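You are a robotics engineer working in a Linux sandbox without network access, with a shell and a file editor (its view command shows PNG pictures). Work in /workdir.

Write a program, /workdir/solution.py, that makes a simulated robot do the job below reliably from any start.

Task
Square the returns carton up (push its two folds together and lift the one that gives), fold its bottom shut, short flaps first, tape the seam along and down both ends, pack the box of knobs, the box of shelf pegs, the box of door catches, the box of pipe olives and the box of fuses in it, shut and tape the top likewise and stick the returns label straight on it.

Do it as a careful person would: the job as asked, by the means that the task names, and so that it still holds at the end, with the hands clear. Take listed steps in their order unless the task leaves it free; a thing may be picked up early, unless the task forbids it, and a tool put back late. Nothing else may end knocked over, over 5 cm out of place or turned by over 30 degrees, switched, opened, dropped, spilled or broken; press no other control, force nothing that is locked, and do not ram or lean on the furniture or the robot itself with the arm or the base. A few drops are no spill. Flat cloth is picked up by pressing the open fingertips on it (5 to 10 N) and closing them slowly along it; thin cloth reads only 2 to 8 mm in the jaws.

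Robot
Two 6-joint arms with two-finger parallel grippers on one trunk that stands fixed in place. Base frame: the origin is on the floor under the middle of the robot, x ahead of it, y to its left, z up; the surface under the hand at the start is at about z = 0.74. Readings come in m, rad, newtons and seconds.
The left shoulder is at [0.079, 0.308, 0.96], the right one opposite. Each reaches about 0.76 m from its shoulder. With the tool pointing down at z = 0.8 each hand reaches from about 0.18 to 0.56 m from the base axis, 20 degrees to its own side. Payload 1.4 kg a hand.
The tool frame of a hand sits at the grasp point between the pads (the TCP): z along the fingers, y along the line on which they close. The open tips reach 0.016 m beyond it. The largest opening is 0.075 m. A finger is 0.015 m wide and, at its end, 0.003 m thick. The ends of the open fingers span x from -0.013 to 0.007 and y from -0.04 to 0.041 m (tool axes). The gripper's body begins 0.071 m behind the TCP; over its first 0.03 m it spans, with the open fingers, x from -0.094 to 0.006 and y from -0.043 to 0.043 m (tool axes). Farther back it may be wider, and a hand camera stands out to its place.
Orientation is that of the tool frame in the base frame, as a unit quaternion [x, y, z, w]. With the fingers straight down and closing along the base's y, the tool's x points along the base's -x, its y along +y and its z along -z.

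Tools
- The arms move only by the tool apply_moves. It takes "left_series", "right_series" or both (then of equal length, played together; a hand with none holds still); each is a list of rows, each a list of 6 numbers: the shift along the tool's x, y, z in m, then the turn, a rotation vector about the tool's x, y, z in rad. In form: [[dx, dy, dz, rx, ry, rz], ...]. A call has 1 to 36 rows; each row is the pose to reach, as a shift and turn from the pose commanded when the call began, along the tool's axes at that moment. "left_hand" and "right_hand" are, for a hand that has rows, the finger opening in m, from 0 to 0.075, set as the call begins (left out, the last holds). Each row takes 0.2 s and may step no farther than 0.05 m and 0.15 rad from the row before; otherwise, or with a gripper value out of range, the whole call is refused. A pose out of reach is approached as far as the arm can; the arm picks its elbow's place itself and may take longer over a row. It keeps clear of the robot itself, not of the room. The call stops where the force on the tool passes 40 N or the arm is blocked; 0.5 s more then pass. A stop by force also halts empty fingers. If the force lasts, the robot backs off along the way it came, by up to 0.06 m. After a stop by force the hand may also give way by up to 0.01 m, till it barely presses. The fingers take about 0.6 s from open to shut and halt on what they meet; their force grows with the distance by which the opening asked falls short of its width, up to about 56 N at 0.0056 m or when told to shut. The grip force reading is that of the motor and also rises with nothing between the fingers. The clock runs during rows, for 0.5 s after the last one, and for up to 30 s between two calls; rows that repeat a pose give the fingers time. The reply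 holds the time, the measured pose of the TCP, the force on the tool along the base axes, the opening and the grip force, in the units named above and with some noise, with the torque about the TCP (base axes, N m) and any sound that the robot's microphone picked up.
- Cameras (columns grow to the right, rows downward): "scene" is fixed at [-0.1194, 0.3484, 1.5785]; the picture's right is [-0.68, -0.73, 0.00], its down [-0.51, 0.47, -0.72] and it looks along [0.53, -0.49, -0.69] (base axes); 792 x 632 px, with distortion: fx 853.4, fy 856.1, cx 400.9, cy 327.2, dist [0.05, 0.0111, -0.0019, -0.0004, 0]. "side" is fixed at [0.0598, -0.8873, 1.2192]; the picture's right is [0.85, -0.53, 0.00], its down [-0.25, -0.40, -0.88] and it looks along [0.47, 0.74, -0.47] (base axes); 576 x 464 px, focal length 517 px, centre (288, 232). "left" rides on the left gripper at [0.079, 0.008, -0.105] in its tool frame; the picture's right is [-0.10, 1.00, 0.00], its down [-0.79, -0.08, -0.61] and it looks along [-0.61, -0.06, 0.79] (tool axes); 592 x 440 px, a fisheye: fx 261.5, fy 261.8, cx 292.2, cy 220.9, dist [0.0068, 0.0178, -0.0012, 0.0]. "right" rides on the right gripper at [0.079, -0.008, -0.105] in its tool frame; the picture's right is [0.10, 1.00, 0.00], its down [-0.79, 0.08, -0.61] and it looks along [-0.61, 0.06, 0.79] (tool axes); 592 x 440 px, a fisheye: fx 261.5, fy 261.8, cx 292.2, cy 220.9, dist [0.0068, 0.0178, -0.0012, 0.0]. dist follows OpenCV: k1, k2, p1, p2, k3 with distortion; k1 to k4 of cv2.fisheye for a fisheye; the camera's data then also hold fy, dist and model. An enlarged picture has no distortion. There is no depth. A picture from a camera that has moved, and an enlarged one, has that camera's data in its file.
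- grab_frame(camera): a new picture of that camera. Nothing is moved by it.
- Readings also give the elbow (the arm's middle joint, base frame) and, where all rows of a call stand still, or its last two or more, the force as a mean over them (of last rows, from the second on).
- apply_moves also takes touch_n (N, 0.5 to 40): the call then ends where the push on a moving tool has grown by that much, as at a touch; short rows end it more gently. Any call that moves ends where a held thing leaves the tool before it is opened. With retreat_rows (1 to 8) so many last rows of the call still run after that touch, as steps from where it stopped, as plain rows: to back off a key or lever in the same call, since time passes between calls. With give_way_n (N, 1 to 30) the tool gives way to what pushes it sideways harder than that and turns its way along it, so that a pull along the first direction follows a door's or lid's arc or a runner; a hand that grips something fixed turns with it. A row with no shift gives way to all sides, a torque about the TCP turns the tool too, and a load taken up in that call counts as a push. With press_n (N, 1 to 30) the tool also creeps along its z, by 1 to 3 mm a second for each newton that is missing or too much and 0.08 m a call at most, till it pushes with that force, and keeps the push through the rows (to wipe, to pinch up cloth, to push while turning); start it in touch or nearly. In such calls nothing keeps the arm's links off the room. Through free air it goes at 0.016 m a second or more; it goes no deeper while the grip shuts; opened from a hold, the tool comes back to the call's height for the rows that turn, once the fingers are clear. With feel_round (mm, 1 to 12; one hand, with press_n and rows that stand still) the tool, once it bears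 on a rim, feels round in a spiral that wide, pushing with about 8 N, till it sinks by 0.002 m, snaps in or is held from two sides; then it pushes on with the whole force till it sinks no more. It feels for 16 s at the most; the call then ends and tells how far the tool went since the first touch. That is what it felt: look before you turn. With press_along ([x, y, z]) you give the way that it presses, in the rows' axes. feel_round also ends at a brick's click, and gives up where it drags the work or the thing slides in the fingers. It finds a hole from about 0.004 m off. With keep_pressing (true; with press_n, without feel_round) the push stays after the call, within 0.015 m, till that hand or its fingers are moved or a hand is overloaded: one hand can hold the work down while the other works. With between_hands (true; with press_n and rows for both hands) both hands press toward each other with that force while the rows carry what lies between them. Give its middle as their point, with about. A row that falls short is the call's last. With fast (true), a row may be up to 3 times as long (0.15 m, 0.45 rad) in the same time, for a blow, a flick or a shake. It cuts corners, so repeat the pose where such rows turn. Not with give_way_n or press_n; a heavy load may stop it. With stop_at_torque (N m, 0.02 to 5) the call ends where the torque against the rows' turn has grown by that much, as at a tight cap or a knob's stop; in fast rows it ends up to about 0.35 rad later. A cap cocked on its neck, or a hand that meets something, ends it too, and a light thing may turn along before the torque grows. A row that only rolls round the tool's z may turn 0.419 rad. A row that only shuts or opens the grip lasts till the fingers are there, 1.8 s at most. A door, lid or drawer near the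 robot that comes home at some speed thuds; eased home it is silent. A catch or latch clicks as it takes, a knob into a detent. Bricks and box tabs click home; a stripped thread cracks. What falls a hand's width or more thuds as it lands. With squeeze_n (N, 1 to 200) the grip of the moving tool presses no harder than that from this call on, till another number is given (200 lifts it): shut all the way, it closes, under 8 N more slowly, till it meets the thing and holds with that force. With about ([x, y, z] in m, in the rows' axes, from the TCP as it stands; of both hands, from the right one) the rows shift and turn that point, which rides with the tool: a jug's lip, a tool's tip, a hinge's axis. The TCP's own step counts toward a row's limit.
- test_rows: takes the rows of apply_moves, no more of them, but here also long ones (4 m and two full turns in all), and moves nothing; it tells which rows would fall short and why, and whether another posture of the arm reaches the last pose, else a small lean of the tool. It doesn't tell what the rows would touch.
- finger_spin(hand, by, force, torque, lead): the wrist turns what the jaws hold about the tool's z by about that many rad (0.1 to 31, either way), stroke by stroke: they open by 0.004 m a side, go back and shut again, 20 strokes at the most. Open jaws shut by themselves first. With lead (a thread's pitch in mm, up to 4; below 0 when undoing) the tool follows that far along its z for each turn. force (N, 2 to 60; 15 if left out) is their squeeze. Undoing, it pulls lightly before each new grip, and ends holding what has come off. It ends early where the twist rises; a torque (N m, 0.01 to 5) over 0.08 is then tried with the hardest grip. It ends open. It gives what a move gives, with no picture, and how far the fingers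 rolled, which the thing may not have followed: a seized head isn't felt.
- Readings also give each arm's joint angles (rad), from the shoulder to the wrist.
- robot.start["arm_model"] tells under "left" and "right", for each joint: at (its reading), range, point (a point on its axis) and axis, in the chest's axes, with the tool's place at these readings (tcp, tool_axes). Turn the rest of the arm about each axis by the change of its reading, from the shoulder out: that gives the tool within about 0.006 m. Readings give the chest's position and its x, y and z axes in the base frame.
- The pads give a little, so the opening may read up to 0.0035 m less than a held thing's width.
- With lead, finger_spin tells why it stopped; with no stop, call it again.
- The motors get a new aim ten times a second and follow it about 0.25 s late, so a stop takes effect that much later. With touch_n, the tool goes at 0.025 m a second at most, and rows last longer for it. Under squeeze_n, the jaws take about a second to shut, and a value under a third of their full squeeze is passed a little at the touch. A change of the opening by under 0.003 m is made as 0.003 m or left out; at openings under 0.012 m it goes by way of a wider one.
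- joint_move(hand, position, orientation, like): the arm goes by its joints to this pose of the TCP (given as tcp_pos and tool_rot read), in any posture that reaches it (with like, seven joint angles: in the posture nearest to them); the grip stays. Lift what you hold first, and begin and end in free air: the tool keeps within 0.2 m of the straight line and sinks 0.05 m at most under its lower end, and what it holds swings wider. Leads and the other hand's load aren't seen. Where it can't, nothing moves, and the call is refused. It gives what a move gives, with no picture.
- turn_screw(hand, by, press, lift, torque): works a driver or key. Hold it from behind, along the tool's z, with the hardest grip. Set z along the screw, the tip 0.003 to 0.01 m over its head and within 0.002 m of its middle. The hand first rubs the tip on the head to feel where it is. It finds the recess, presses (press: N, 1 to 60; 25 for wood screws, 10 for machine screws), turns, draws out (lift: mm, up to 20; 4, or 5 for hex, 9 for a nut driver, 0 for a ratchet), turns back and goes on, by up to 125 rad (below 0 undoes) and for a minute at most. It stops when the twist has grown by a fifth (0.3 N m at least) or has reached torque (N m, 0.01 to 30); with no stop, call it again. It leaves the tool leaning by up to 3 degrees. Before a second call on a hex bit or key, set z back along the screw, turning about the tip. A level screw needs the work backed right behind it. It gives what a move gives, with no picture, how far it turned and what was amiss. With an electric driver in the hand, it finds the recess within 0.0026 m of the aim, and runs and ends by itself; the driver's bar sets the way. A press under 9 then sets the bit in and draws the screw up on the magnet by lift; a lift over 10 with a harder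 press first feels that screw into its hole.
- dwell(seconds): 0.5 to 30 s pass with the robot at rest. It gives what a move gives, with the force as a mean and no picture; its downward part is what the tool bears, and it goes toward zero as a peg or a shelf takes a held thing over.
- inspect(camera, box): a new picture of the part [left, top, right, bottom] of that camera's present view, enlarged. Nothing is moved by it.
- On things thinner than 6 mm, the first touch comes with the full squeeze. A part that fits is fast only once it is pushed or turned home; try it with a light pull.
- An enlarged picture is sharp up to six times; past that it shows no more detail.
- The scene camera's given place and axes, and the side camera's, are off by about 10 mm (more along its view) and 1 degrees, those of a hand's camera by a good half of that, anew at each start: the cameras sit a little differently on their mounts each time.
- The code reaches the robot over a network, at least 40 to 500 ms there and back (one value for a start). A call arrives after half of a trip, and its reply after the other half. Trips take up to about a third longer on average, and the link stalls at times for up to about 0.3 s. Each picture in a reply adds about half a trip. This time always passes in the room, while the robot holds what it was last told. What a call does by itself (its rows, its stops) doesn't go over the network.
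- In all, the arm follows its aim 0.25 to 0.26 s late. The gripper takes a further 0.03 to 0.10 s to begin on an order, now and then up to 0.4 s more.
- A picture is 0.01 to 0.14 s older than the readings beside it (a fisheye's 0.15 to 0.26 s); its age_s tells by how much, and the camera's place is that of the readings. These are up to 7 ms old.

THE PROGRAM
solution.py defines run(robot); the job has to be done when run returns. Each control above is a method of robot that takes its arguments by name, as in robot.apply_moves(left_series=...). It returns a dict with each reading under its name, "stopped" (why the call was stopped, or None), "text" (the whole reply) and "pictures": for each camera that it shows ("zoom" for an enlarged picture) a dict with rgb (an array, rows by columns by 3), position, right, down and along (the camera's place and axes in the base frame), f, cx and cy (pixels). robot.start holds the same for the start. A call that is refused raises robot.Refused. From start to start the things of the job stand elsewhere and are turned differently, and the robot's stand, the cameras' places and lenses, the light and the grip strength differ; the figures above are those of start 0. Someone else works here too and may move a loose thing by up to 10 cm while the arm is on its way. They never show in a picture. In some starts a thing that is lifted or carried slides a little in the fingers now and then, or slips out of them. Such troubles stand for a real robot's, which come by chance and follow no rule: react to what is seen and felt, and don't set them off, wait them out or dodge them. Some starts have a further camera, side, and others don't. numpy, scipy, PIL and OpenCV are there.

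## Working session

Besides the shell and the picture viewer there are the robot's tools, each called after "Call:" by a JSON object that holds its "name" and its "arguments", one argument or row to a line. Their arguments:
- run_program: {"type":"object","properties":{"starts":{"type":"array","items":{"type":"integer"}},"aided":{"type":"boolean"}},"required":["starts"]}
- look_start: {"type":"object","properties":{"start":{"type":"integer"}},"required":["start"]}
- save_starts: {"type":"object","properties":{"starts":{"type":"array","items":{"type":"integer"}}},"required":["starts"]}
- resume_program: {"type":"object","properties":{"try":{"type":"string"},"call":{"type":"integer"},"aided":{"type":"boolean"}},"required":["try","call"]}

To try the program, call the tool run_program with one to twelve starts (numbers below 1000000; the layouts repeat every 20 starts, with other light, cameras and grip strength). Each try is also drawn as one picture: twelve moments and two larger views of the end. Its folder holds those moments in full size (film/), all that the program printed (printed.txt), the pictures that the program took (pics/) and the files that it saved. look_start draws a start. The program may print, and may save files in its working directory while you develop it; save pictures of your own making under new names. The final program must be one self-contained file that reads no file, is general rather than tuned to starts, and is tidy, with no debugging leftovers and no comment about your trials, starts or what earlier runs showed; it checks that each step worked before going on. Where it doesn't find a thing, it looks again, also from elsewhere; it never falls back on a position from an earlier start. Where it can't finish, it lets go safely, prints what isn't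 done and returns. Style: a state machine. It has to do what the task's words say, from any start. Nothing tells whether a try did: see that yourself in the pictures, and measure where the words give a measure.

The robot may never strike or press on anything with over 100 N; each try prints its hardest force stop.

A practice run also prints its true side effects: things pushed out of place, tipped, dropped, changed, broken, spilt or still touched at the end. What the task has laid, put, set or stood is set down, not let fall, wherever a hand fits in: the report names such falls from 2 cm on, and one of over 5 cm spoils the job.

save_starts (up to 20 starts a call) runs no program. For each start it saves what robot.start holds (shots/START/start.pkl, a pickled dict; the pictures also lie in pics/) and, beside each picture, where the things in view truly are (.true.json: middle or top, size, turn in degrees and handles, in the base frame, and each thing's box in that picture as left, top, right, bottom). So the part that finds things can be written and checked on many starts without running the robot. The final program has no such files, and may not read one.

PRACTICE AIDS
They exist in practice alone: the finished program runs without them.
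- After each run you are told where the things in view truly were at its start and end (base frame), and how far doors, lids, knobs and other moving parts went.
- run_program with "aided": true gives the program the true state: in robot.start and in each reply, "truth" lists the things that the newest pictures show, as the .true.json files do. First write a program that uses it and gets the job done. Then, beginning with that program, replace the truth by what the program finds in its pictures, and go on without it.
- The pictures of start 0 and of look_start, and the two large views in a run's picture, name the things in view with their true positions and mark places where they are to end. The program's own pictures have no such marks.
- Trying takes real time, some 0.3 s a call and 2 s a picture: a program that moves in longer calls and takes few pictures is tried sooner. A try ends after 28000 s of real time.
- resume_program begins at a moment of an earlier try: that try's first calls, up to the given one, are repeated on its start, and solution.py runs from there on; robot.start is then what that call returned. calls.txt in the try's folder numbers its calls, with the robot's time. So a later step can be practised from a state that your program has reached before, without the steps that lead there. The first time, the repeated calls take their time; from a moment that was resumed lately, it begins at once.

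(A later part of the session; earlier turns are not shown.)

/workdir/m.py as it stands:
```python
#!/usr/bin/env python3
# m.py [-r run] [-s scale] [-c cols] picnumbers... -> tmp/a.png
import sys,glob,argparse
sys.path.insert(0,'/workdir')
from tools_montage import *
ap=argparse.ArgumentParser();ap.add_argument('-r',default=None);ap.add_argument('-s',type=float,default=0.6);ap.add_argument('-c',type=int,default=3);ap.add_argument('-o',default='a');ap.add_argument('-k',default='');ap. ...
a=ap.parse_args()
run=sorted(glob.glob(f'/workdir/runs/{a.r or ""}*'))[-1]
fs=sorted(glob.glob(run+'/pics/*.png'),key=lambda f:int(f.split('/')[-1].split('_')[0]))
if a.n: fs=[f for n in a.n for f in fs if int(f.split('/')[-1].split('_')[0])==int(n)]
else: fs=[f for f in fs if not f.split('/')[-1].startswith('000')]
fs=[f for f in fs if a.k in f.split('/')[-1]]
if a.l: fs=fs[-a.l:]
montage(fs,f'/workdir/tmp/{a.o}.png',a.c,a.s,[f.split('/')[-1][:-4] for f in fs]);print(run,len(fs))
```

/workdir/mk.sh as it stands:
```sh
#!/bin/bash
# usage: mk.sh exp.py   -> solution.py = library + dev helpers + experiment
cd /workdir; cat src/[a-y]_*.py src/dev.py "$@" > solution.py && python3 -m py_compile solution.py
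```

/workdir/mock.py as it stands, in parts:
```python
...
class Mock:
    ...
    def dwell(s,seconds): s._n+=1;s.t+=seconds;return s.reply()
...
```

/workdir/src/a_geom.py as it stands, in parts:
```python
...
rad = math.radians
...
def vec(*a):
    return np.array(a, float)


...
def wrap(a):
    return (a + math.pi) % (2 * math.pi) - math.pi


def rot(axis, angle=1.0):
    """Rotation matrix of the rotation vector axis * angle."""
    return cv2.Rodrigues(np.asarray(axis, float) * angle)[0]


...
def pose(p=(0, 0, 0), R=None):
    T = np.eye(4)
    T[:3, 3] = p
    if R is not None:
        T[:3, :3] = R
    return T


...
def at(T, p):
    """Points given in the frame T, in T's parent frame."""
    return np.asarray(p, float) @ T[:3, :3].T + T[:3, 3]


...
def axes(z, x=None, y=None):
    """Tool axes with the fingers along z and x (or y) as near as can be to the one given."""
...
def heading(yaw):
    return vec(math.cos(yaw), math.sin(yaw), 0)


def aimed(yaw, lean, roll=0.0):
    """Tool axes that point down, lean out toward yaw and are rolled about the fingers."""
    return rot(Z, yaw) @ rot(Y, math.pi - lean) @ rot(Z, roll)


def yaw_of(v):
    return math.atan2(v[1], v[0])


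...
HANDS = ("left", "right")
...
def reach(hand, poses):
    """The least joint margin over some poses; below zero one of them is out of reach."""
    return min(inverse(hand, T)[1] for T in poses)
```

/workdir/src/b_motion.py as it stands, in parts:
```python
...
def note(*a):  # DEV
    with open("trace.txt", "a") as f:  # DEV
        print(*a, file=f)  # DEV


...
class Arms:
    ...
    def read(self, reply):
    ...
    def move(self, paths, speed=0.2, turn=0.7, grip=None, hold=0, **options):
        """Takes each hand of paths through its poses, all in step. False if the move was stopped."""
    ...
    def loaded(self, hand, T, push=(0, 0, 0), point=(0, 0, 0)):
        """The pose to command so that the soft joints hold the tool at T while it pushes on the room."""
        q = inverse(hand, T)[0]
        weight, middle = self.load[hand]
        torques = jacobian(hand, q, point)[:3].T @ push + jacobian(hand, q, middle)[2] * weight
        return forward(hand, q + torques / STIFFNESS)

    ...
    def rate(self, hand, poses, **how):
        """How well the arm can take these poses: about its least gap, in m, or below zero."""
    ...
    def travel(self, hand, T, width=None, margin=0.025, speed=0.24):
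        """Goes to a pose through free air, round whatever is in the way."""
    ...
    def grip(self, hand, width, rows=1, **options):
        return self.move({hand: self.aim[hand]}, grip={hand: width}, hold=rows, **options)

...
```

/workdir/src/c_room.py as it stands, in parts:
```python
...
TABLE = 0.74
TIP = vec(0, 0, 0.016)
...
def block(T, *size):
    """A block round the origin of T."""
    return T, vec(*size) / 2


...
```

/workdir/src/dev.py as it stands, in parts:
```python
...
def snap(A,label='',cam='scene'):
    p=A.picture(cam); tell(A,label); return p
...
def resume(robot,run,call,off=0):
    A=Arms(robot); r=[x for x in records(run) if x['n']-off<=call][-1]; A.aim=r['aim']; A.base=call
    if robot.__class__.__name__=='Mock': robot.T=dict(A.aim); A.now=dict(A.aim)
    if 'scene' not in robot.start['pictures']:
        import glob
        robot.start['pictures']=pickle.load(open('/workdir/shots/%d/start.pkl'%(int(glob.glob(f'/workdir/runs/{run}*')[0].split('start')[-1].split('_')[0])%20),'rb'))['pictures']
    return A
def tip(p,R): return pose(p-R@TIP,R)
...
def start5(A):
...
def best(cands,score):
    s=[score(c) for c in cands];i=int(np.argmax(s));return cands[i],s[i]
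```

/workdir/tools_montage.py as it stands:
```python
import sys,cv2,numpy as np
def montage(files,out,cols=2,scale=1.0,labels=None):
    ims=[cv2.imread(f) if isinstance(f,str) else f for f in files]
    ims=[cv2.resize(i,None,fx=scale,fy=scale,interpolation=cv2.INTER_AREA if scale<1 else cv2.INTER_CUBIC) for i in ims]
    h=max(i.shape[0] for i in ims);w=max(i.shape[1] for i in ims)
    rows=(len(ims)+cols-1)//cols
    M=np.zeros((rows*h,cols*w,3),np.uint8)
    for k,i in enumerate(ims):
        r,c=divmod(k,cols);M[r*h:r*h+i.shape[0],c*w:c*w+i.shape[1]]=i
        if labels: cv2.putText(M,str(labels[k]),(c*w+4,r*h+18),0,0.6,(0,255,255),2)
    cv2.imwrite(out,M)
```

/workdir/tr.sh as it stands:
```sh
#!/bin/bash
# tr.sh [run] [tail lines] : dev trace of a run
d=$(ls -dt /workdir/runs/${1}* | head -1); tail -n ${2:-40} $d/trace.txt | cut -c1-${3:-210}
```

View /workdir/tmp/a.png

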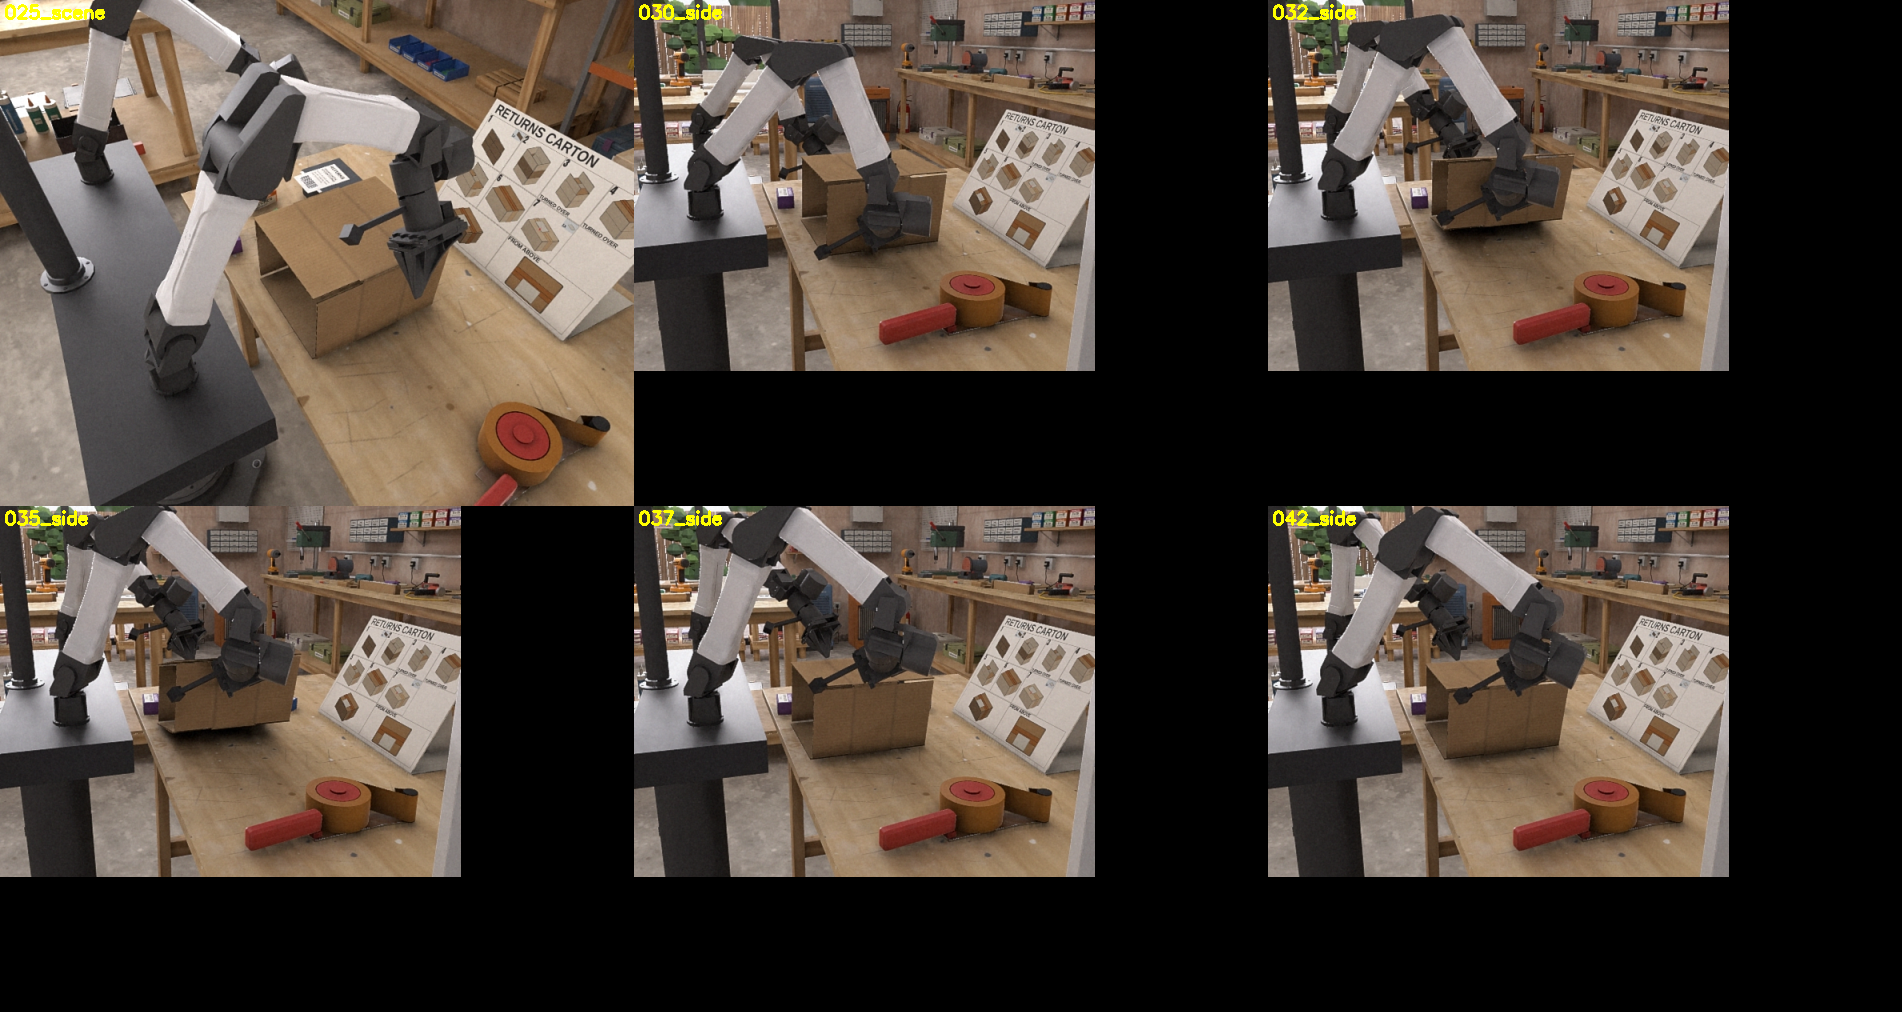

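```bash
cd /workdir
cat >> exp/lib1.py <<'E'
def stand_up(A,K0,to,yaw,far=0.1375,cam='side'):
    corners=np.array([(0,v,w) for v in (-0.1375,far) for w in(-0.087,0.087)]);mid=vec(0,(far-0.1375)/2,0)
    E=vec(0,far,-0.087);yaw0=yaw_of(K0[:3,0]);E0=at(K0,E);E1=vec(*to,TABLE)-0.087*heading(yaw+math.pi/2);E0[2]=TABLE
    def K(t):
        s=min(1,t/50);R=rot(Z,yaw0+s*wrap(yaw-yaw0))@rot(X,-rad(t))
        return pose(E0+s*(E1-E0)-R@E,R)
    def H(c,t,bend=None,back=0):
        bend=np.interp(t,[0,45,90],[30,6,-15]) if bend is None else bend
        F=K(t)@pose((0,-0.0505,0.085),rot(X,-rad(bend)))
        z=vec(math.sin(c[1]),math.cos(c[1]),0)
        return F@pose(vec(0,-0.087+0.014,0)-back*z,axes(z,y=c[2]*Z))
    def body(t): A.room.things['carton']=[block(K(t)@pose(mid+(0,0.02,0)),0.244,far+0.1375-0.04,0.174)]
    def sc(c):
        r=[]
        for t in (0,25,50,70,90):
            body(t);r.append(A.rate(c[0],[H(c,t)],touching=('carton',),other=None,width=0))
            if r[-1]<-0.5: break
        return min(r)
    c,s=best([(h,rad(g),k) for h in HANDS for g in range(-45,46,15) for k in (1,-1)],lambda c:min(sc(c),0.03)-0.004*abs(c[1]));note('==',c,s)
    h=c[0];body(0)
    first=H(c,0);edge=at(K0,(0,-0.1375+0.014,0.085));first=pose(edge,first[:3,:3])
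    A.travel(h,first@pose((0,0,-0.05)),0.06)
    A.move({h:first},speed=0.08);snap(A,'at flap',h)
    A.move({h:H(c,0)},speed=0.035,grip={h:0},squeeze_n=20,hold=3);snap(A,'pinched',cam)
    for a,b in ((0,30),(30,60),(60,90)):
        A.move({h:[A.loaded(h,H(c,t),Z*np.interp(t,[0,30,60,90],[0.5,0.8,0,-0.5])) for t in np.linspace(a,b,8)[1:]]},speed=0.08,turn=0.5);snap(A,f'tilt {b}',cam)
    A.move({h:H(c,90,-5)},speed=0.05)
    A.grip(h,0.04,3);A.move({h:H(c,90,-5,0.05)},speed=0.1);snap(A,'stood',cam)
    return K(90)
E
cat > exp/e15.py <<'E'
def run(robot):
    A=resume(robot,'017',18); start5(A)
    K=pose((0.424,-0.188,0.827),rot(Z,rad(-89)))
    A.room.things['carton']=[block(K,0.26,0.275,0.174)]
    A.travel('right',pose((0.3,-0.5,0.98),aimed(-0.6,0.3)))
    stand_up(A,K,(0.42,-0.2),rad(-90))
E
./mk.sh exp/lib1.py exp/e15.py && time python3 mock.py 5 | tail; cat tmp/mock/trace.txt | cut -c1-100
```

```text
!!!!!! REACH call 13 {'right': (-0.1, 1, array([ 0.33,  0.79,  0.63,  1.63,  0.03, -1.24]))}
!!!!!! REACH call 14 {'right': (-0.1, 0, array([ 0.33,  0.79,  0.63,  1.63,  0.03, -1.24]))}
!!!!!! REACH call 15 {'right': (-0.64, 2, array([ 0.33,  0.9 ,  0.24,  1.92,  0.03, -1.24]))}
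sim time 21.6 calls 16
    [18] t=1.9 r p=[ 0.3  -0.5   0.98] e=[0. 0. 0.] a=[-0. -0.  0.] F=[0 0 0] w=75.0
== ('right', 0.0, -1) 0.03
    [19] t=6.2 r p=[ 0.257 -0.191  0.937] e=[0. 0. 0.] a=[-0. -0. -0.] F=[0 0 0] w=60.0
    [20] t=7.7 r p=[ 0.301 -0.19   0.912] e=[0. 0. 0.] a=[-0. -0. -0.] F=[0 0 0] w=60.0
== at flap [21] carton [0.425, -0.195, 0.742] yaw -90.0 tilt 0 inside [0.38, -0.195, 0.828] | lbf=0 
    [22] t=10.2 r p=[ 0.31  -0.19   0.949] e=[0. 0. 0.] a=[-0. -0. -0.] F=[0 0 0] w=0.0
== pinched [23] carton [0.425, -0.195, 0.742] yaw -90.0 tilt 0 inside [0.38, -0.195, 0.828] | lbf=0 
    [24] t=12.3 r p=[ 0.296 -0.195  1.037] e=[0. 0. 0.] a=[-0.  0. -0.] F=[0 0 0] w=0.0
== tilt 30 [25] carton [0.425, -0.195, 0.742] yaw -90.0 tilt 0 inside [0.38, -0.195, 0.828] | lbf=0 
    [26] t=14.4 r p=[ 0.35  -0.2    1.051] e=[ 0. -0.  0.] a=[-0.  0. -0.] F=[0 0 0] w=0.0
== tilt 60 [27] carton [0.425, -0.195, 0.742] yaw -90.0 tilt 0 inside [0.38, -0.195, 0.828] | lbf=0 
    [28] t=17.9 r p=[ 0.485 -0.2    0.997] e=[0. 0. 0.] a=[-0.  0. -0.] F=[0 0 0] w=0.0
== tilt 90 [29] carton [0.425, -0.195, 0.742] yaw -90.0 tilt 0 inside [0.38, -0.195, 0.828] | lbf=0 
    [30] t=19.0 r p=[ 0.499 -0.2    1.001] e=[ 0. -0.  0.] a=[-0.  0. -0.] F=[0 0 0] w=0.0
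    [31] t=20.3 r p=[ 0.499 -0.2    1.001] e=[ 0. -0.  0.] a=[-0.  0. -0.] F=[0 0 0] w=40.0
    [32] t=21.6 r p=[ 0.494 -0.2    1.051] e=[ 0. -0.  0.] a=[-0.  0. -0.] F=[0 0 0] w=40.0
== stood [33] carton [0.425, -0.195, 0.742] yaw -90.0 tilt 0 inside [0.38, -0.195, 0.828] | lbf=0 fb
real	0m1.216s
user	0m1.077s
sys	0m0.146s
```

```bash
cd /workdir && sed -i 's/\[30,6,-15\]/[30,4,-24]/; s/    A.move({h:H(c,90,-5)},speed=0.05)//; s/A.move({h:H(c,90,-5,0.05)}/A.move({h:H(c,90,-28,0.045)}/' exp/lib1.py && ./mk.sh exp/lib1.py exp/e15.py && python3 mock.py 5 | tail
```

```text
sim time 20.3 calls 15
```

Call:
{"name": "resume_program", "arguments": {
  "try": "017_start5",
  "call": 18,
  "aided": true
}}

```text
start 5: the program ran to its end; ended at 66 s after 15 calls; force stops 0; side effects: none; picture: runs/020_start5/film.png
truly, at the start (base frame, m): returns carton middle [0.425, -0.195, 0.742], turned -90.0 degrees; box of knobs middle [0.269, 0.078, 0.758], turned -95.0 degrees; returns carton inside top [0.38, -0.195, 0.828], turned -90.0 degrees; box of shelf pegs middle [0.381, 0.075, 0.755], turned -163.0 degrees; box of door catches middle [0.388, 0.18, 0.757], turned 10.0 degrees; box of pipe olives middle [0.635, -0.014, 0.756], turned 130.0 degrees; box of fuses middle [0.55, -0.007, 0.754], turned 2.0 degrees; returns label middle [0.53, 0.105, 0.815], turned -90.0 degrees; returns carton left bottom flap middle [0.335, -0.16, 0.749], turned to 0.0 degrees (shut 90.0, open 0.0); returns carton front bottom flap middle [0.331, -0.195, 0.742], turned to 0.0 degrees (shut 90.0, open 0.0); returns carton left wall middle [0.425, -0.16, 0.749], turned to 2.0 degrees (shut 90.0, open 0.0); returns carton back bottom flap middle [0.331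, -0.365, 0.752], turned to 0.0 degrees (shut 90.0, open 0.0); returns carton right bottom flap middle [0.335, -0.4, 0.745], turned to -0.0 degrees (shut 90.0, open 0.0); returns carton back wall middle [0.425, -0.365, 0.752], turned to 178.0 degrees (shut 90.0, open 0.0); returns carton left top flap middle [0.515, -0.16, 0.749], turned to 0.0 degrees (shut 90.0, open 0.0); returns carton front top flap middle [0.519, -0.195, 0.742], turned to 0.0 degrees (shut 90.0, open 0.0)
truly, at the end (base frame, m): returns carton middle [0.325, -0.178, 0.876], turned -87.0 degrees; box of knobs middle [0.269, 0.078, 0.758], turned -95.0 degrees; returns carton inside top [0.411, -0.174, 0.921], turned -87.0 degrees; box of shelf pegs middle [0.381, 0.075, 0.755], turned -163.0 degrees; box of door catches middle [0.388, 0.18, 0.757], turned 10.0 degrees; box of pipe olives middle [0.635, -0.014, 0.756], turned 130.0 degrees; box of fuses middle [0.55, -0.007, 0.754], turned 2.0 degrees; returns label middle [0.53, 0.105, 0.815], turned -90.0 degrees; returns carton back bottom flap middle [0.493, -0.198, 0.97], turned to 6.2 degrees (shut 90.0, open 0.0); returns carton right bottom flap middle [0.416, -0.31, 0.966], turned to -0.8 degrees (shut 90.0, open 0.0); returns carton left wall middle [0.406, -0.066, 0.876], turned to 80.5 degrees (shut 90.0, open 0.0); returns carton front bottom flap middle [0.325, -0.178, 0.97], turned to 0.7 degrees (shut 90.0, open 0.0); returns carton back wall middle [0.497, -0.198, 0.876], turned to 99.5 degrees (shut 90.0, open 0.0); returns carton left bottom flap middle [0.406, -0.066, 0.966], turned to 0.0 degrees (shut 90.0, open 0.0); returns carton left top flap middle [0.406, -0.066, 0.787], turned to 0.0 degrees (shut 90.0, open 0.0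); label feeder middle [0.556, 0.105, 0.777], turned -90.0 degrees
truly, parts that move: returns carton left bottom flap turns from 90 (shut) to 0 (open) degrees: 0 at the start, 0 to 0 on the way, 0 at the end; returns carton front bottom flap turns from 90 (shut) to 0 (open) degrees: 0 at the start, 0 to 4.8 on the way, 0.7 at the end; returns carton left wall turns from 90 (shut) to 0 (open) degrees: 2 at the start, 2 to 88.7 on the way, 80.5 at the end; returns carton back bottom flap turns from 90 (shut) to 0 (open) degrees: 0 at the start, -9.5 to 19.2 on the way, 6.2 at the end; returns carton right bottom flap turns from 90 (shut) to 0 (open) degrees: -0 at the start, -0.8 to -0 on the way, -0.8 at the end; returns carton back wall turns from 90 (shut) to 0 (open) degrees: 178 at the start, 91.3 to 178 on the way, 99.5 at the end; returns carton left top flap turns from 90 (shut) to 0 (open) degrees: 0 at the start, 0 to 0 on the way, 0 at the end; returns carton front top flap turns from 90 (shut) to 0 (open) degrees: 0 at the start, 0 to 0 on the way, 0 at the end
```

```bash
cd /workdir && ./tr.sh 020 30 200; ./m.py -r 020 -s 0.7 -l 6
```

```text
    [19] t=44.2 r p=[ 0.301 -0.499  0.977] e=[ 1.  1. -3.] a=[0.1 0.8 0.2] F=[ 2. -0.  1.] w=0.0
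== ('right', 0.0, -1) 0.03
    [20] t=48.6 r p=[ 0.259 -0.191  0.943] e=[ 2. -0.  6.] a=[ 0.5 -0.9 -1.4] F=[0. 1. 2.] w=60.5
    [21] t=50.2 r p=[ 0.3   -0.189  0.915] e=[-0.  1.  3.] a=[ 0.3 -0.3 -0.2] F=[-1.  0.  1.] w=60.5
== at flap [22] carton [0.431, -0.181, 0.742] yaw -89.0 tilt 0 inside None | bbf=1 bw=94 rbf=-0 lw=86 lbf=0 fbf=1 ltf=0 rw=86
    [23] t=53.9 r p=[ 0.311 -0.189  0.951] e=[1. 1. 2.] a=[ 1.6 -1.2 -0.8] F=[-1. -0. -1.] w=9.4
== pinched [24] carton [0.432, -0.18, 0.746] yaw -89.0 tilt 5 inside None | bbf=-10 bw=94 lw=86 rbf=-0 lbf=0 ltf=0 fbf=1 rw=86
    [25] t=56.3 r p=[ 0.298 -0.192  1.038] e=[2. 3. 2.] a=[ 2.  -2.  -0.7] F=[ 1. -2. -0.] w=3.5
== tilt 30 [26] carton [0.319, -0.177, 0.807] yaw -88.0 tilt 31 inside [0.326, -0.175, 0.905] | bbf=-8 bw=97 ltf=0 lw=83 rbf=-0 lbf=0 fbf=1
    [27] t=58.6 r p=[ 0.35  -0.198  1.058] e=[ 5.  2. 10.] a=[ 1.9 -3.2 -1.4] F=[-1. -1. -0.] w=3.1
== tilt 60 [28] carton [0.302, -0.177, 0.839] yaw -89.0 tilt 50 inside [0.34, -0.176, 0.929] | bbf=-2 bw=98 lw=82 rbf=-0 ltf=0 lbf=0 fbf=1
    [29] t=62.5 r p=[ 0.49  -0.202  1.021] e=[16. -2. 29.] a=[ 0.7 -7.3 -1.6] F=[-2. -2.  4.] w=3.1
== tilt 90 [30] carton [0.364, -0.176, 0.872] yaw -89.0 tilt 82 inside [0.444, -0.175, 0.928] | bbf=19 rbf=-1 bw=99 lw=81 fbf=1 lbf=0 ltf=0 rw=81
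    [31] t=64.6 r p=[ 0.479 -0.2    1.005] e=[ 5. -0. 12.] a=[ 0.5 -2.6 -0.6] F=[ 0. -0.  2.] w=40.2
    [32] t=66.0 r p=[ 0.454 -0.199  1.03 ] e=[ 4.  1. -2.] a=[0.6 0.1 0.1] F=[ 1. -1. -0.] w=40.2
== stood [33] carton [0.325, -0.178, 0.876] yaw -87.0 tilt 90 inside [0.411, -0.174, 0.921] | bbf=6 rbf=-1 lw=80 fbf=1 bw=100 lbf=0 ltf=0
/workdir/runs/020_start5 6
```

View /workdir/tmp/a.png

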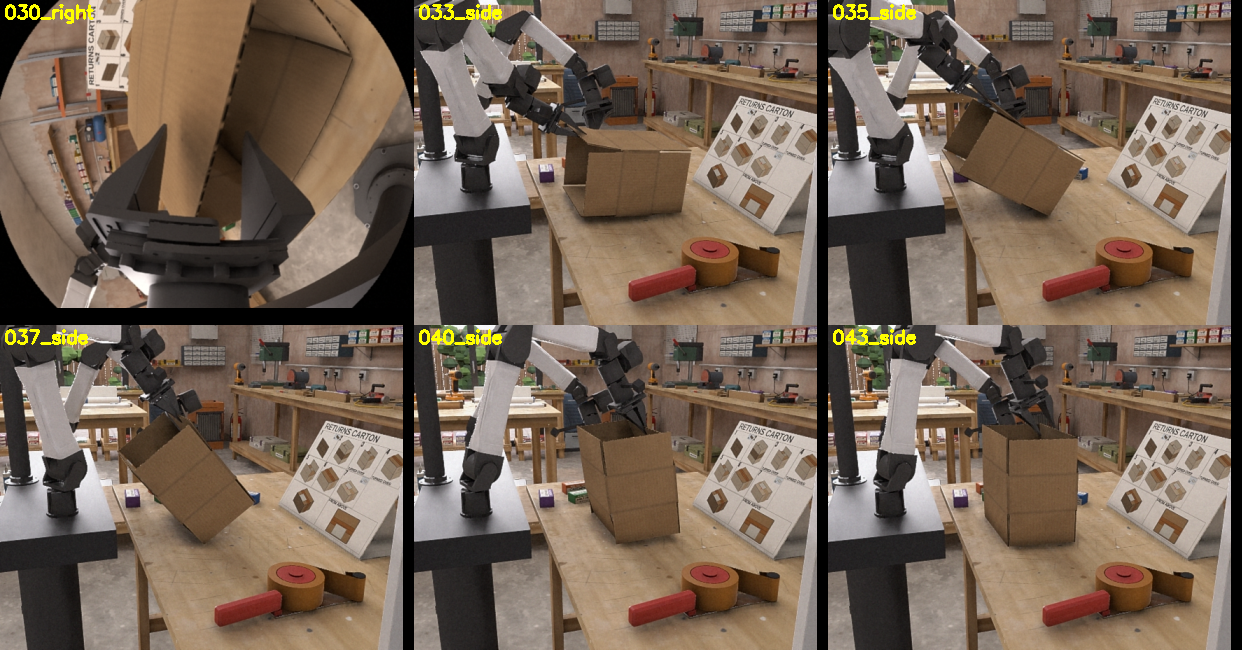

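```bash
cd /workdir
cat > src/e_carton.py <<'E'


# ----------------------------------------------------------------------------
# The carton. Its frame: origin in the middle between its walls, x along the long walls, z along the tube.
# Sides 0 to 3 face +x, +y, -x and -y. Ends are 1 (toward +z) and -1. A flap's angle is 0 when it
# stands straight, a right angle when it is shut.
# ----------------------------------------------------------------------------
LENGTH, WIDTH, BOARD = 0.24, 0.17, 0.0036
HINGE = (0.047, 0.0505)
FLAP = (0.086, 0.087)
SHORT, LONG = (0, 2), (1, 3)
SHUT = math.pi / 2


class Carton:
    def __init__(self, T, corner=SHUT):
        self.T = T
        self.corner = corner
        self.flaps = {(end, side): 0.0 for end in (1, -1) for side in range(4)}

    def copy(self, T=None, **flaps):
        twin = Carton(self.T if T is None else T, self.corner)
        twin.flaps = dict(self.flaps)
        return twin

    def wall(self, side):
        """A wall's pose: origin in its middle, x along it, y inward, z along the tube."""
        across = heading(self.corner)
        along = (across, -X, -across, X)[side]
        middle = (X * LENGTH, across * WIDTH, -X * LENGTH, -across * WIDTH)[side] / 2
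        return self.T @ pose(middle, np.column_stack([along, np.cross(Z, along), Z]))

    def flap(self, end, side, angle=None):
        """A flap's pose: origin in the middle of its hinge, x along that, y out of its inner face, z to its edge."""
        angle = self.flaps[end, side] if angle is None else angle
        facing = np.diag([end, 1, end]).astype(float)
        return self.wall(side) @ pose(Z * end * HINGE[side % 2], facing @ rot(X, -angle))

    def blocks(self):
        out = []
        for side in range(4):
            span, length = (WIDTH, LENGTH)[side % 2], FLAP[side % 2]
            out.append(block(self.wall(side), span, BOARD, 2 * HINGE[side % 2]))
            out += [block(self.flap(end, side) @ pose(Z * length / 2), span, BOARD, length) for end in (1, -1)]
        return out
E
python3 - <<'E'
s=open('/workdir/src/dev.py').read()
s+='''def true_carton(A,end=1):
    T=A.truth;c=T['returns carton'];w=T.get('returns carton left wall') or T.get('returns carton right wall')
    a=rad(w['now']) if w else rad(180-T['returns carton back wall']['now']);R=rot(Z,rad(c['yaw']))
    C=Carton(pose(vec(*c['centre'])+R@heading(a)*0.085,R),a);return C
'''
open('/workdir/src/dev.py','w').write(s)
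E
cat > exp/lib2.py <<'E'
def arc(C,side,angles,r=0.06,along=0.0,off=0.004):
    return [at(C.flap(1,side,rad(a)),(along,-off,r)) for a in angles]
def bent(C,sides,a):
    D=C.copy()
    for s in sides: D.flaps[1,s]=rad(a)
    return D
def finger_for(A,h,C,side,sides,angles,other=None,**k):
    P=arc(C,side,angles,**k);scenes=[bent(C,sides,a+8).blocks() for a in angles]
    inward=C.wall(side)[:3,1]
    def sc(c):
        R=aimed(*c);r=[]
        if reach(h,[tip(p,R) for p in P])<0.06: return -1
        for i,p in enumerate(P):
            A.room.things['carton']=scenes[i];r.append(A.rate(h,[tip(p,R)],touching=('carton',),other=None if other is None else other[i],width=0))
        return min(min(r),0.018)+0.01*min(R[:,2]@inward,0.55)
    c,s=best([(rad(y),rad(l),rad(r)) for y in range(-180,180,20) for l in range(10,51,10) for r in range(-180,180,30)],sc)
    note('==',h,np.degrees(c).round(),s);A.room.things['carton']=C.blocks()
    return aimed(*c)
def fold_pair(A,C,sides,R=None,angles=(0,45,90,120),**k):
    if R is None:
        R={};R['right']=finger_for(A,'right',C,sides['right'],sides.values(),angles,**k.get('right',{}))
        R['left']=finger_for(A,'left',C,sides['left'],sides.values(),angles,[tip(p,R['right']) for p in arc(C,sides['right'],angles,**k.get('right',{}))],**k.get('left',{}))
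    def go(a,b,F=1.5,speed=0.06,**o):
        S=np.linspace(a,b,2+int(abs(b-a)/5))
        return A.move({h:[A.loaded(h,tip(p,R[h]),F*C.flap(1,sides[h],rad(s))[:3,1],TIP) for s,p in zip(S,arc(C,sides[h],S,**k.get(h,{})))] for h in HANDS},speed=speed,**o)
    return R,go
E
cat > exp/e16.py <<'E'
def run(robot):
    A=resume(robot,'020',33); start5(A)
    C=Carton(pose((0.411,-0.188,0.876),rot(Z,rad(-87))),rad(80.5))
    A.room.things['carton']=C.blocks()
    sides={'right':0,'left':2}
    R,go=fold_pair(A,C,sides)
    for h in ('right','left'): A.travel(h,tip(arc(C,sides[h],[-18])[0],R[h]),0)
    go(-18,40);snap(A,'40','side')
    go(40,90);snap(A,'90','side')
    go(90,20,0);snap(A,'back','side');robot.dwell(seconds=3);snap(A,'later','side')
    go(20,120);snap(A,'120','side')
    go(120,30,0);snap(A,'back','side');robot.dwell(seconds=3);snap(A,'later','scene')
E
./mk.sh exp/lib1.py exp/lib2.py exp/e16.py && time python3 mock.py 5 | tail; cat tmp/mock/trace.txt | cut -c1-130
```

```text
sim time 22.5 calls 16
== right [60. 40.  0.] 0.0235
== left [-100.   40.    0.] 0.0235
    [33] t=2.3 r p=[ 0.41  -0.339  0.991] e=[-0. -0.  0.] a=[-0. -0. -0.] F=[0 0 0] w=0.0
    [34] t=5.6 l p=[ 0.409 -0.036  0.991] e=[ 0.  0. -0.] a=[0. 0. 0.] F=[0 0 0] w=0.0
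    [35] t=7.5 l p=[ 0.401 -0.097  0.981] e=[0. 0. 0.] a=[ 0.  0. -0.] F=[0 0 0] w=0.0 r p=[ 0.414 -0.277  0.982] e=[-0. -0.  0.] 
== 40 [36] carton [0.425, -0.195, 0.742] yaw -90.0 tilt 0 inside [0.38, -0.195, 0.828] | lbf=0 fbf=0 lw=2 bbf=0 rbf=-0 bw=178 ltf=
    [37] t=9.2 l p=[ 0.398 -0.114  0.931] e=[ 0.  0. -0.] a=[ 0.  0. -0.] F=[0 0 0] w=0.0 r p=[ 0.415 -0.259  0.934] e=[-0. -0.  0
== 90 [38] carton [0.425, -0.195, 0.742] yaw -90.0 tilt 0 inside [0.38, -0.195, 0.828] | lbf=0 fbf=0 lw=2 bbf=0 rbf=-0 bw=178 ltf=
    [39] t=11.3 l p=[ 0.405 -0.075  0.993] e=[ 0.  0. -0.] a=[-0.  0. -0.] F=[0 0 0] w=0.0 r p=[ 0.414 -0.3    0.993] e=[-0. -0.  
== back [40] carton [0.425, -0.195, 0.742] yaw -90.0 tilt 0 inside [0.38, -0.195, 0.828] | lbf=0 fbf=0 lw=2 bbf=0 rbf=-0 bw=178 lt
== later [42] carton [0.425, -0.195, 0.742] yaw -90.0 tilt 0 inside [0.38, -0.195, 0.828] | lbf=0 fbf=0 lw=2 bbf=0 rbf=-0 bw=178 l
    [43] t=17.0 l p=[ 0.399 -0.104  0.9  ] e=[ 0.  0. -0.] a=[-0.  0. -0.] F=[0 0 0] w=0.0 r p=[ 0.415 -0.268  0.904] e=[-0. -0.  
== 120 [44] carton [0.425, -0.195, 0.742] yaw -90.0 tilt 0 inside [0.38, -0.195, 0.828] | lbf=0 fbf=0 lw=2 bbf=0 rbf=-0 bw=178 ltf
    [45] t=19.5 l p=[ 0.404 -0.084  0.989] e=[ 0.  0. -0.] a=[-0.  0. -0.] F=[0 0 0] w=0.0 r p=[ 0.415 -0.29   0.989] e=[-0. -0.  
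== back [46] carton [0.425, -0.195, 0.742] yaw -90.0 tilt 0 inside [0.38, -0.195, 0.828] | lbf=0 fbf=0 lw=2 bbf=0 rbf=-0 bw=178 lt
== later [48] carton [0.425, -0.195, 0.742] yaw -90.0 tilt 0 inside [0.38, -0.195, 0.828] | lbf=0 fbf=0 lw=2 bbf=0 rbf=-0 bw=178 l
real	0m2.631s
user	0m2.547s
sys	0m0.118s
```

Call:
{"name": "resume_program", "arguments": {
  "try": "020_start5",
  "call": 33,
  "aided": true
}}

```text
start 5: the program ran to its end; ended at 96 s after 16 calls; force stops 0; side effects: none; picture: runs/021_start5/film.png
truly, at the start (base frame, m): returns carton middle [0.425, -0.195, 0.742], turned -90.0 degrees; box of knobs middle [0.269, 0.078, 0.758], turned -95.0 degrees; returns carton inside top [0.38, -0.195, 0.828], turned -90.0 degrees; box of shelf pegs middle [0.381, 0.075, 0.755], turned -163.0 degrees; box of door catches middle [0.388, 0.18, 0.757], turned 10.0 degrees; box of pipe olives middle [0.635, -0.014, 0.756], turned 130.0 degrees; box of fuses middle [0.55, -0.007, 0.754], turned 2.0 degrees; returns label middle [0.53, 0.105, 0.815], turned -90.0 degrees; returns carton left bottom flap middle [0.335, -0.16, 0.749], turned to 0.0 degrees (shut 90.0, open 0.0); returns carton front bottom flap middle [0.331, -0.195, 0.742], turned to 0.0 degrees (shut 90.0, open 0.0); returns carton left wall middle [0.425, -0.16, 0.749], turned to 2.0 degrees (shut 90.0, open 0.0); returns carton back bottom flap middle [0.331, -0.365, 0.752], turned to 0.0 degrees (shut 90.0, open 0.0); returns carton right bottom flap middle [0.335, -0.4, 0.745], turned to -0.0 degrees (shut 90.0, open 0.0); returns carton back wall middle [0.425, -0.365, 0.752], turned to 178.0 degrees (shut 90.0, open 0.0); returns carton left top flap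 middle [0.515, -0.16, 0.749], turned to 0.0 degrees (shut 90.0, open 0.0); returns carton front top flap middle [0.519, -0.195, 0.742], turned to 0.0 degrees (shut 90.0, open 0.0)
truly, at the end (base frame, m): returns carton middle [0.239, -0.183, 0.876], turned -50.0 degrees; box of knobs middle [0.269, 0.078, 0.758], turned -95.0 degrees; returns carton inside top [0.305, -0.127, 0.921], turned -50.0 degrees; box of shelf pegs middle [0.381, 0.075, 0.755], turned -163.0 degrees; box of door catches middle [0.388, 0.18, 0.757], turned 10.0 degrees; box of pipe olives middle [0.635, -0.014, 0.756], turned 130.0 degrees; box of fuses middle [0.55, -0.007, 0.754], turned 2.0 degrees; returns label middle [0.53, 0.105, 0.815], turned -90.0 degrees; returns carton back bottom flap middle [0.395, -0.117, 0.97], turned to 6.2 degrees (shut 90.0, open 0.0); returns carton right bottom flap middle [0.397, -0.242, 0.966], turned to -0.0 degrees (shut 90.0, open 0.0); returns carton back wall middle [0.398, -0.114, 0.876], turned to 107.3 degrees (shut 90.0, open 0.0); returns carton right wall middle [0.397, -0.242, 0.876], turned to 72.7 degrees (shut 90.0, open 0.0); returns carton left bottom flap middle [0.241, -0.056, 0.966], turned to 1.0 degrees (shut 90.0, open 0.0); returns carton front bottom flap middle [0.239, -0.184, 0.97], turned to -0.6 degrees (shut 90.0, open 0.0); returns carton back top flap middle [0.398, -0.114, 0.783], turned to 0.9 degrees (shut 90.0, open 0.0); returns carton left wall middle [0.24, -0.055, 0.876], turned to 72.7 degrees (shut 90.0, open 0.0)
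truly, parts that move: returns carton left bottom flap turns from 90 (shut) to 0 (open) degrees: 0 at the start, 0 to 1 on the way, 1 at the end; returns carton front bottom flap turns from 90 (shut) to 0 (open) degrees: 0 at the start, -0.6 to 4.8 on the way, -0.6 at the end; returns carton left wall turns from 90 (shut) to 0 (open) degrees: 2 at the start, 2 to 88.7 on the way, 72.7 at the end; returns carton back bottom flap turns from 90 (shut) to 0 (open) degrees: 0 at the start, -9.5 to 19.2 on the way, 6.2 at the end; returns carton right bottom flap turns from 90 (shut) to 0 (open) degrees: -0 at the start, -1.6 to -0 on the way, -0 at the end; returns carton back wall turns from 90 (shut) to 0 (open) degrees: 178 at the start, 91.3 to 178 on the way, 107.3 at the end; returns carton left top flap turns from 90 (shut) to 0 (open) degrees: 0 at the start, 0 to 0 on the way, 0 at the end; returns carton front top flap turns from 90 (shut) to 0 (open) degrees: 0 at the start, 0 to 0 on the way, 0 at the end
```

```bash
cd /workdir && ./tr.sh 021 30 200; ./m.py -r 021 -s 0.6 -l 7 -c 4
```

```text
== right [60. 40.  0.] 0.0235
== left [-100.   40.    0.] 0.0235
    [34] t=71.0 r p=[ 0.412 -0.34   0.997] e=[ 2. -1.  6.] a=[-0.3 -1.6 -0.4] F=[ 0. -1.  1.] w=0.8
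    [35] t=74.4 l p=[ 0.409 -0.033  0.99 ] e=[-0.  3. -1.] a=[0.2 0.  0.7] F=[-5.  2. -2.] w=0.0
    [36] t=76.4 l p=[ 0.399 -0.091  0.982] e=[-2.  6.  1.] a=[ 0.2 -0.2  0. ] F=[-2.  3. -1.] w=0.0 r p=[ 0.416 -0.28   0.984] e=[ 2. -3.  2.] a=[ 0.3 -0.1 -0.2] F=[ 2. -2.  0.] w=0.8
== 40 [37] carton [0.265, -0.164, 0.876] yaw -53.0 tilt 90 inside [0.335, -0.112, 0.921] | rbf=-1 bbf=6 rw=54 bw=126 lbf=1 fbf=-1 lw=54 rtf=-0
    [38] t=78.5 l p=[ 0.412 -0.112  0.953] e=[14.  2. 22.] a=[-2.7 -2.8  0.9] F=[4. 1. 5.] w=0.0 r p=[ 0.432 -0.269  0.952] e=[ 17. -10.  18.] a=[-0.1 -4.8 -1.4] F=[ 2. -6.  6.] w=0.8
== 90 [39] carton [0.249, -0.176, 0.876] yaw -43.0 tilt 90 inside [0.308, -0.112, 0.921] | bbf=6 rbf=-2 rw=54 bw=126 rtf=-0 btf=1 lbf=1 fbf=-1
    [40] t=81.0 l p=[ 0.406 -0.078  0.99 ] e=[ 1. -3. -3.] a=[ 0.2 -0.3  0.3] F=[ 3. -3.  1.] w=0.0 r p=[ 0.412 -0.299  0.992] e=[-2.  1. -1.] a=[-0.2  0.1 -0.2] F=[-1.  2. -0.] w=0.8
== back [41] carton [0.242, -0.181, 0.876] yaw -48.0 tilt 90 inside [0.306, -0.123, 0.921] | bbf=6 rbf=-1 bw=114 rw=66 lbf=1 fbf=-1 lw=66 rtf=-0
== later [43] carton [0.242, -0.181, 0.876] yaw -48.0 tilt 90 inside [0.306, -0.123, 0.921] | bbf=6 rbf=-1 bw=114 rw=66 lbf=1 fbf=-1 lw=66 btf=1
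    [44] t=88.1 l p=[ 0.42  -0.112  0.938] e=[20. -8. 38.] a=[-5.5 -4.4  0.8] F=[1. 3. 5.] w=0.0 r p=[ 0.44  -0.274  0.935] e=[25. -6. 31.] a=[ 0.5 -7.3 -1.2] F=[-0. -5.  9.] w=0.4
== 120 [45] carton [0.242, -0.181, 0.876] yaw -48.0 tilt 90 inside [0.306, -0.123, 0.921] | bbf=9 rbf=-1 bw=114 rw=66 rtf=-0 btf=1 lbf=1 lw=66
    [46] t=91.0 l p=[ 0.405 -0.087  0.979] e=[  1.  -2. -10.] a=[0.9 0.7 0.2] F=[ 1. -2.  0.] w=0.0 r p=[ 0.413 -0.289  0.983] e=[-2.  1. -6.] a=[-0.2  0.9  0. ] F=[0. 0. 1.] w=0.8
== back [47] carton [0.239, -0.183, 0.876] yaw -50.0 tilt 90 inside [0.305, -0.127, 0.921] | bbf=6 rbf=-0 bw=107 rw=73 lbf=1 fbf=-1 btf=1 lw=73
== later [49] carton [0.239, -0.183, 0.876] yaw -50.0 tilt 90 inside [0.305, -0.127, 0.921] | bbf=6 rbf=-0 bw=107 rw=73 lbf=1 fbf=-1 btf=1 lw=73
/workdir/runs/021_start5 7
```

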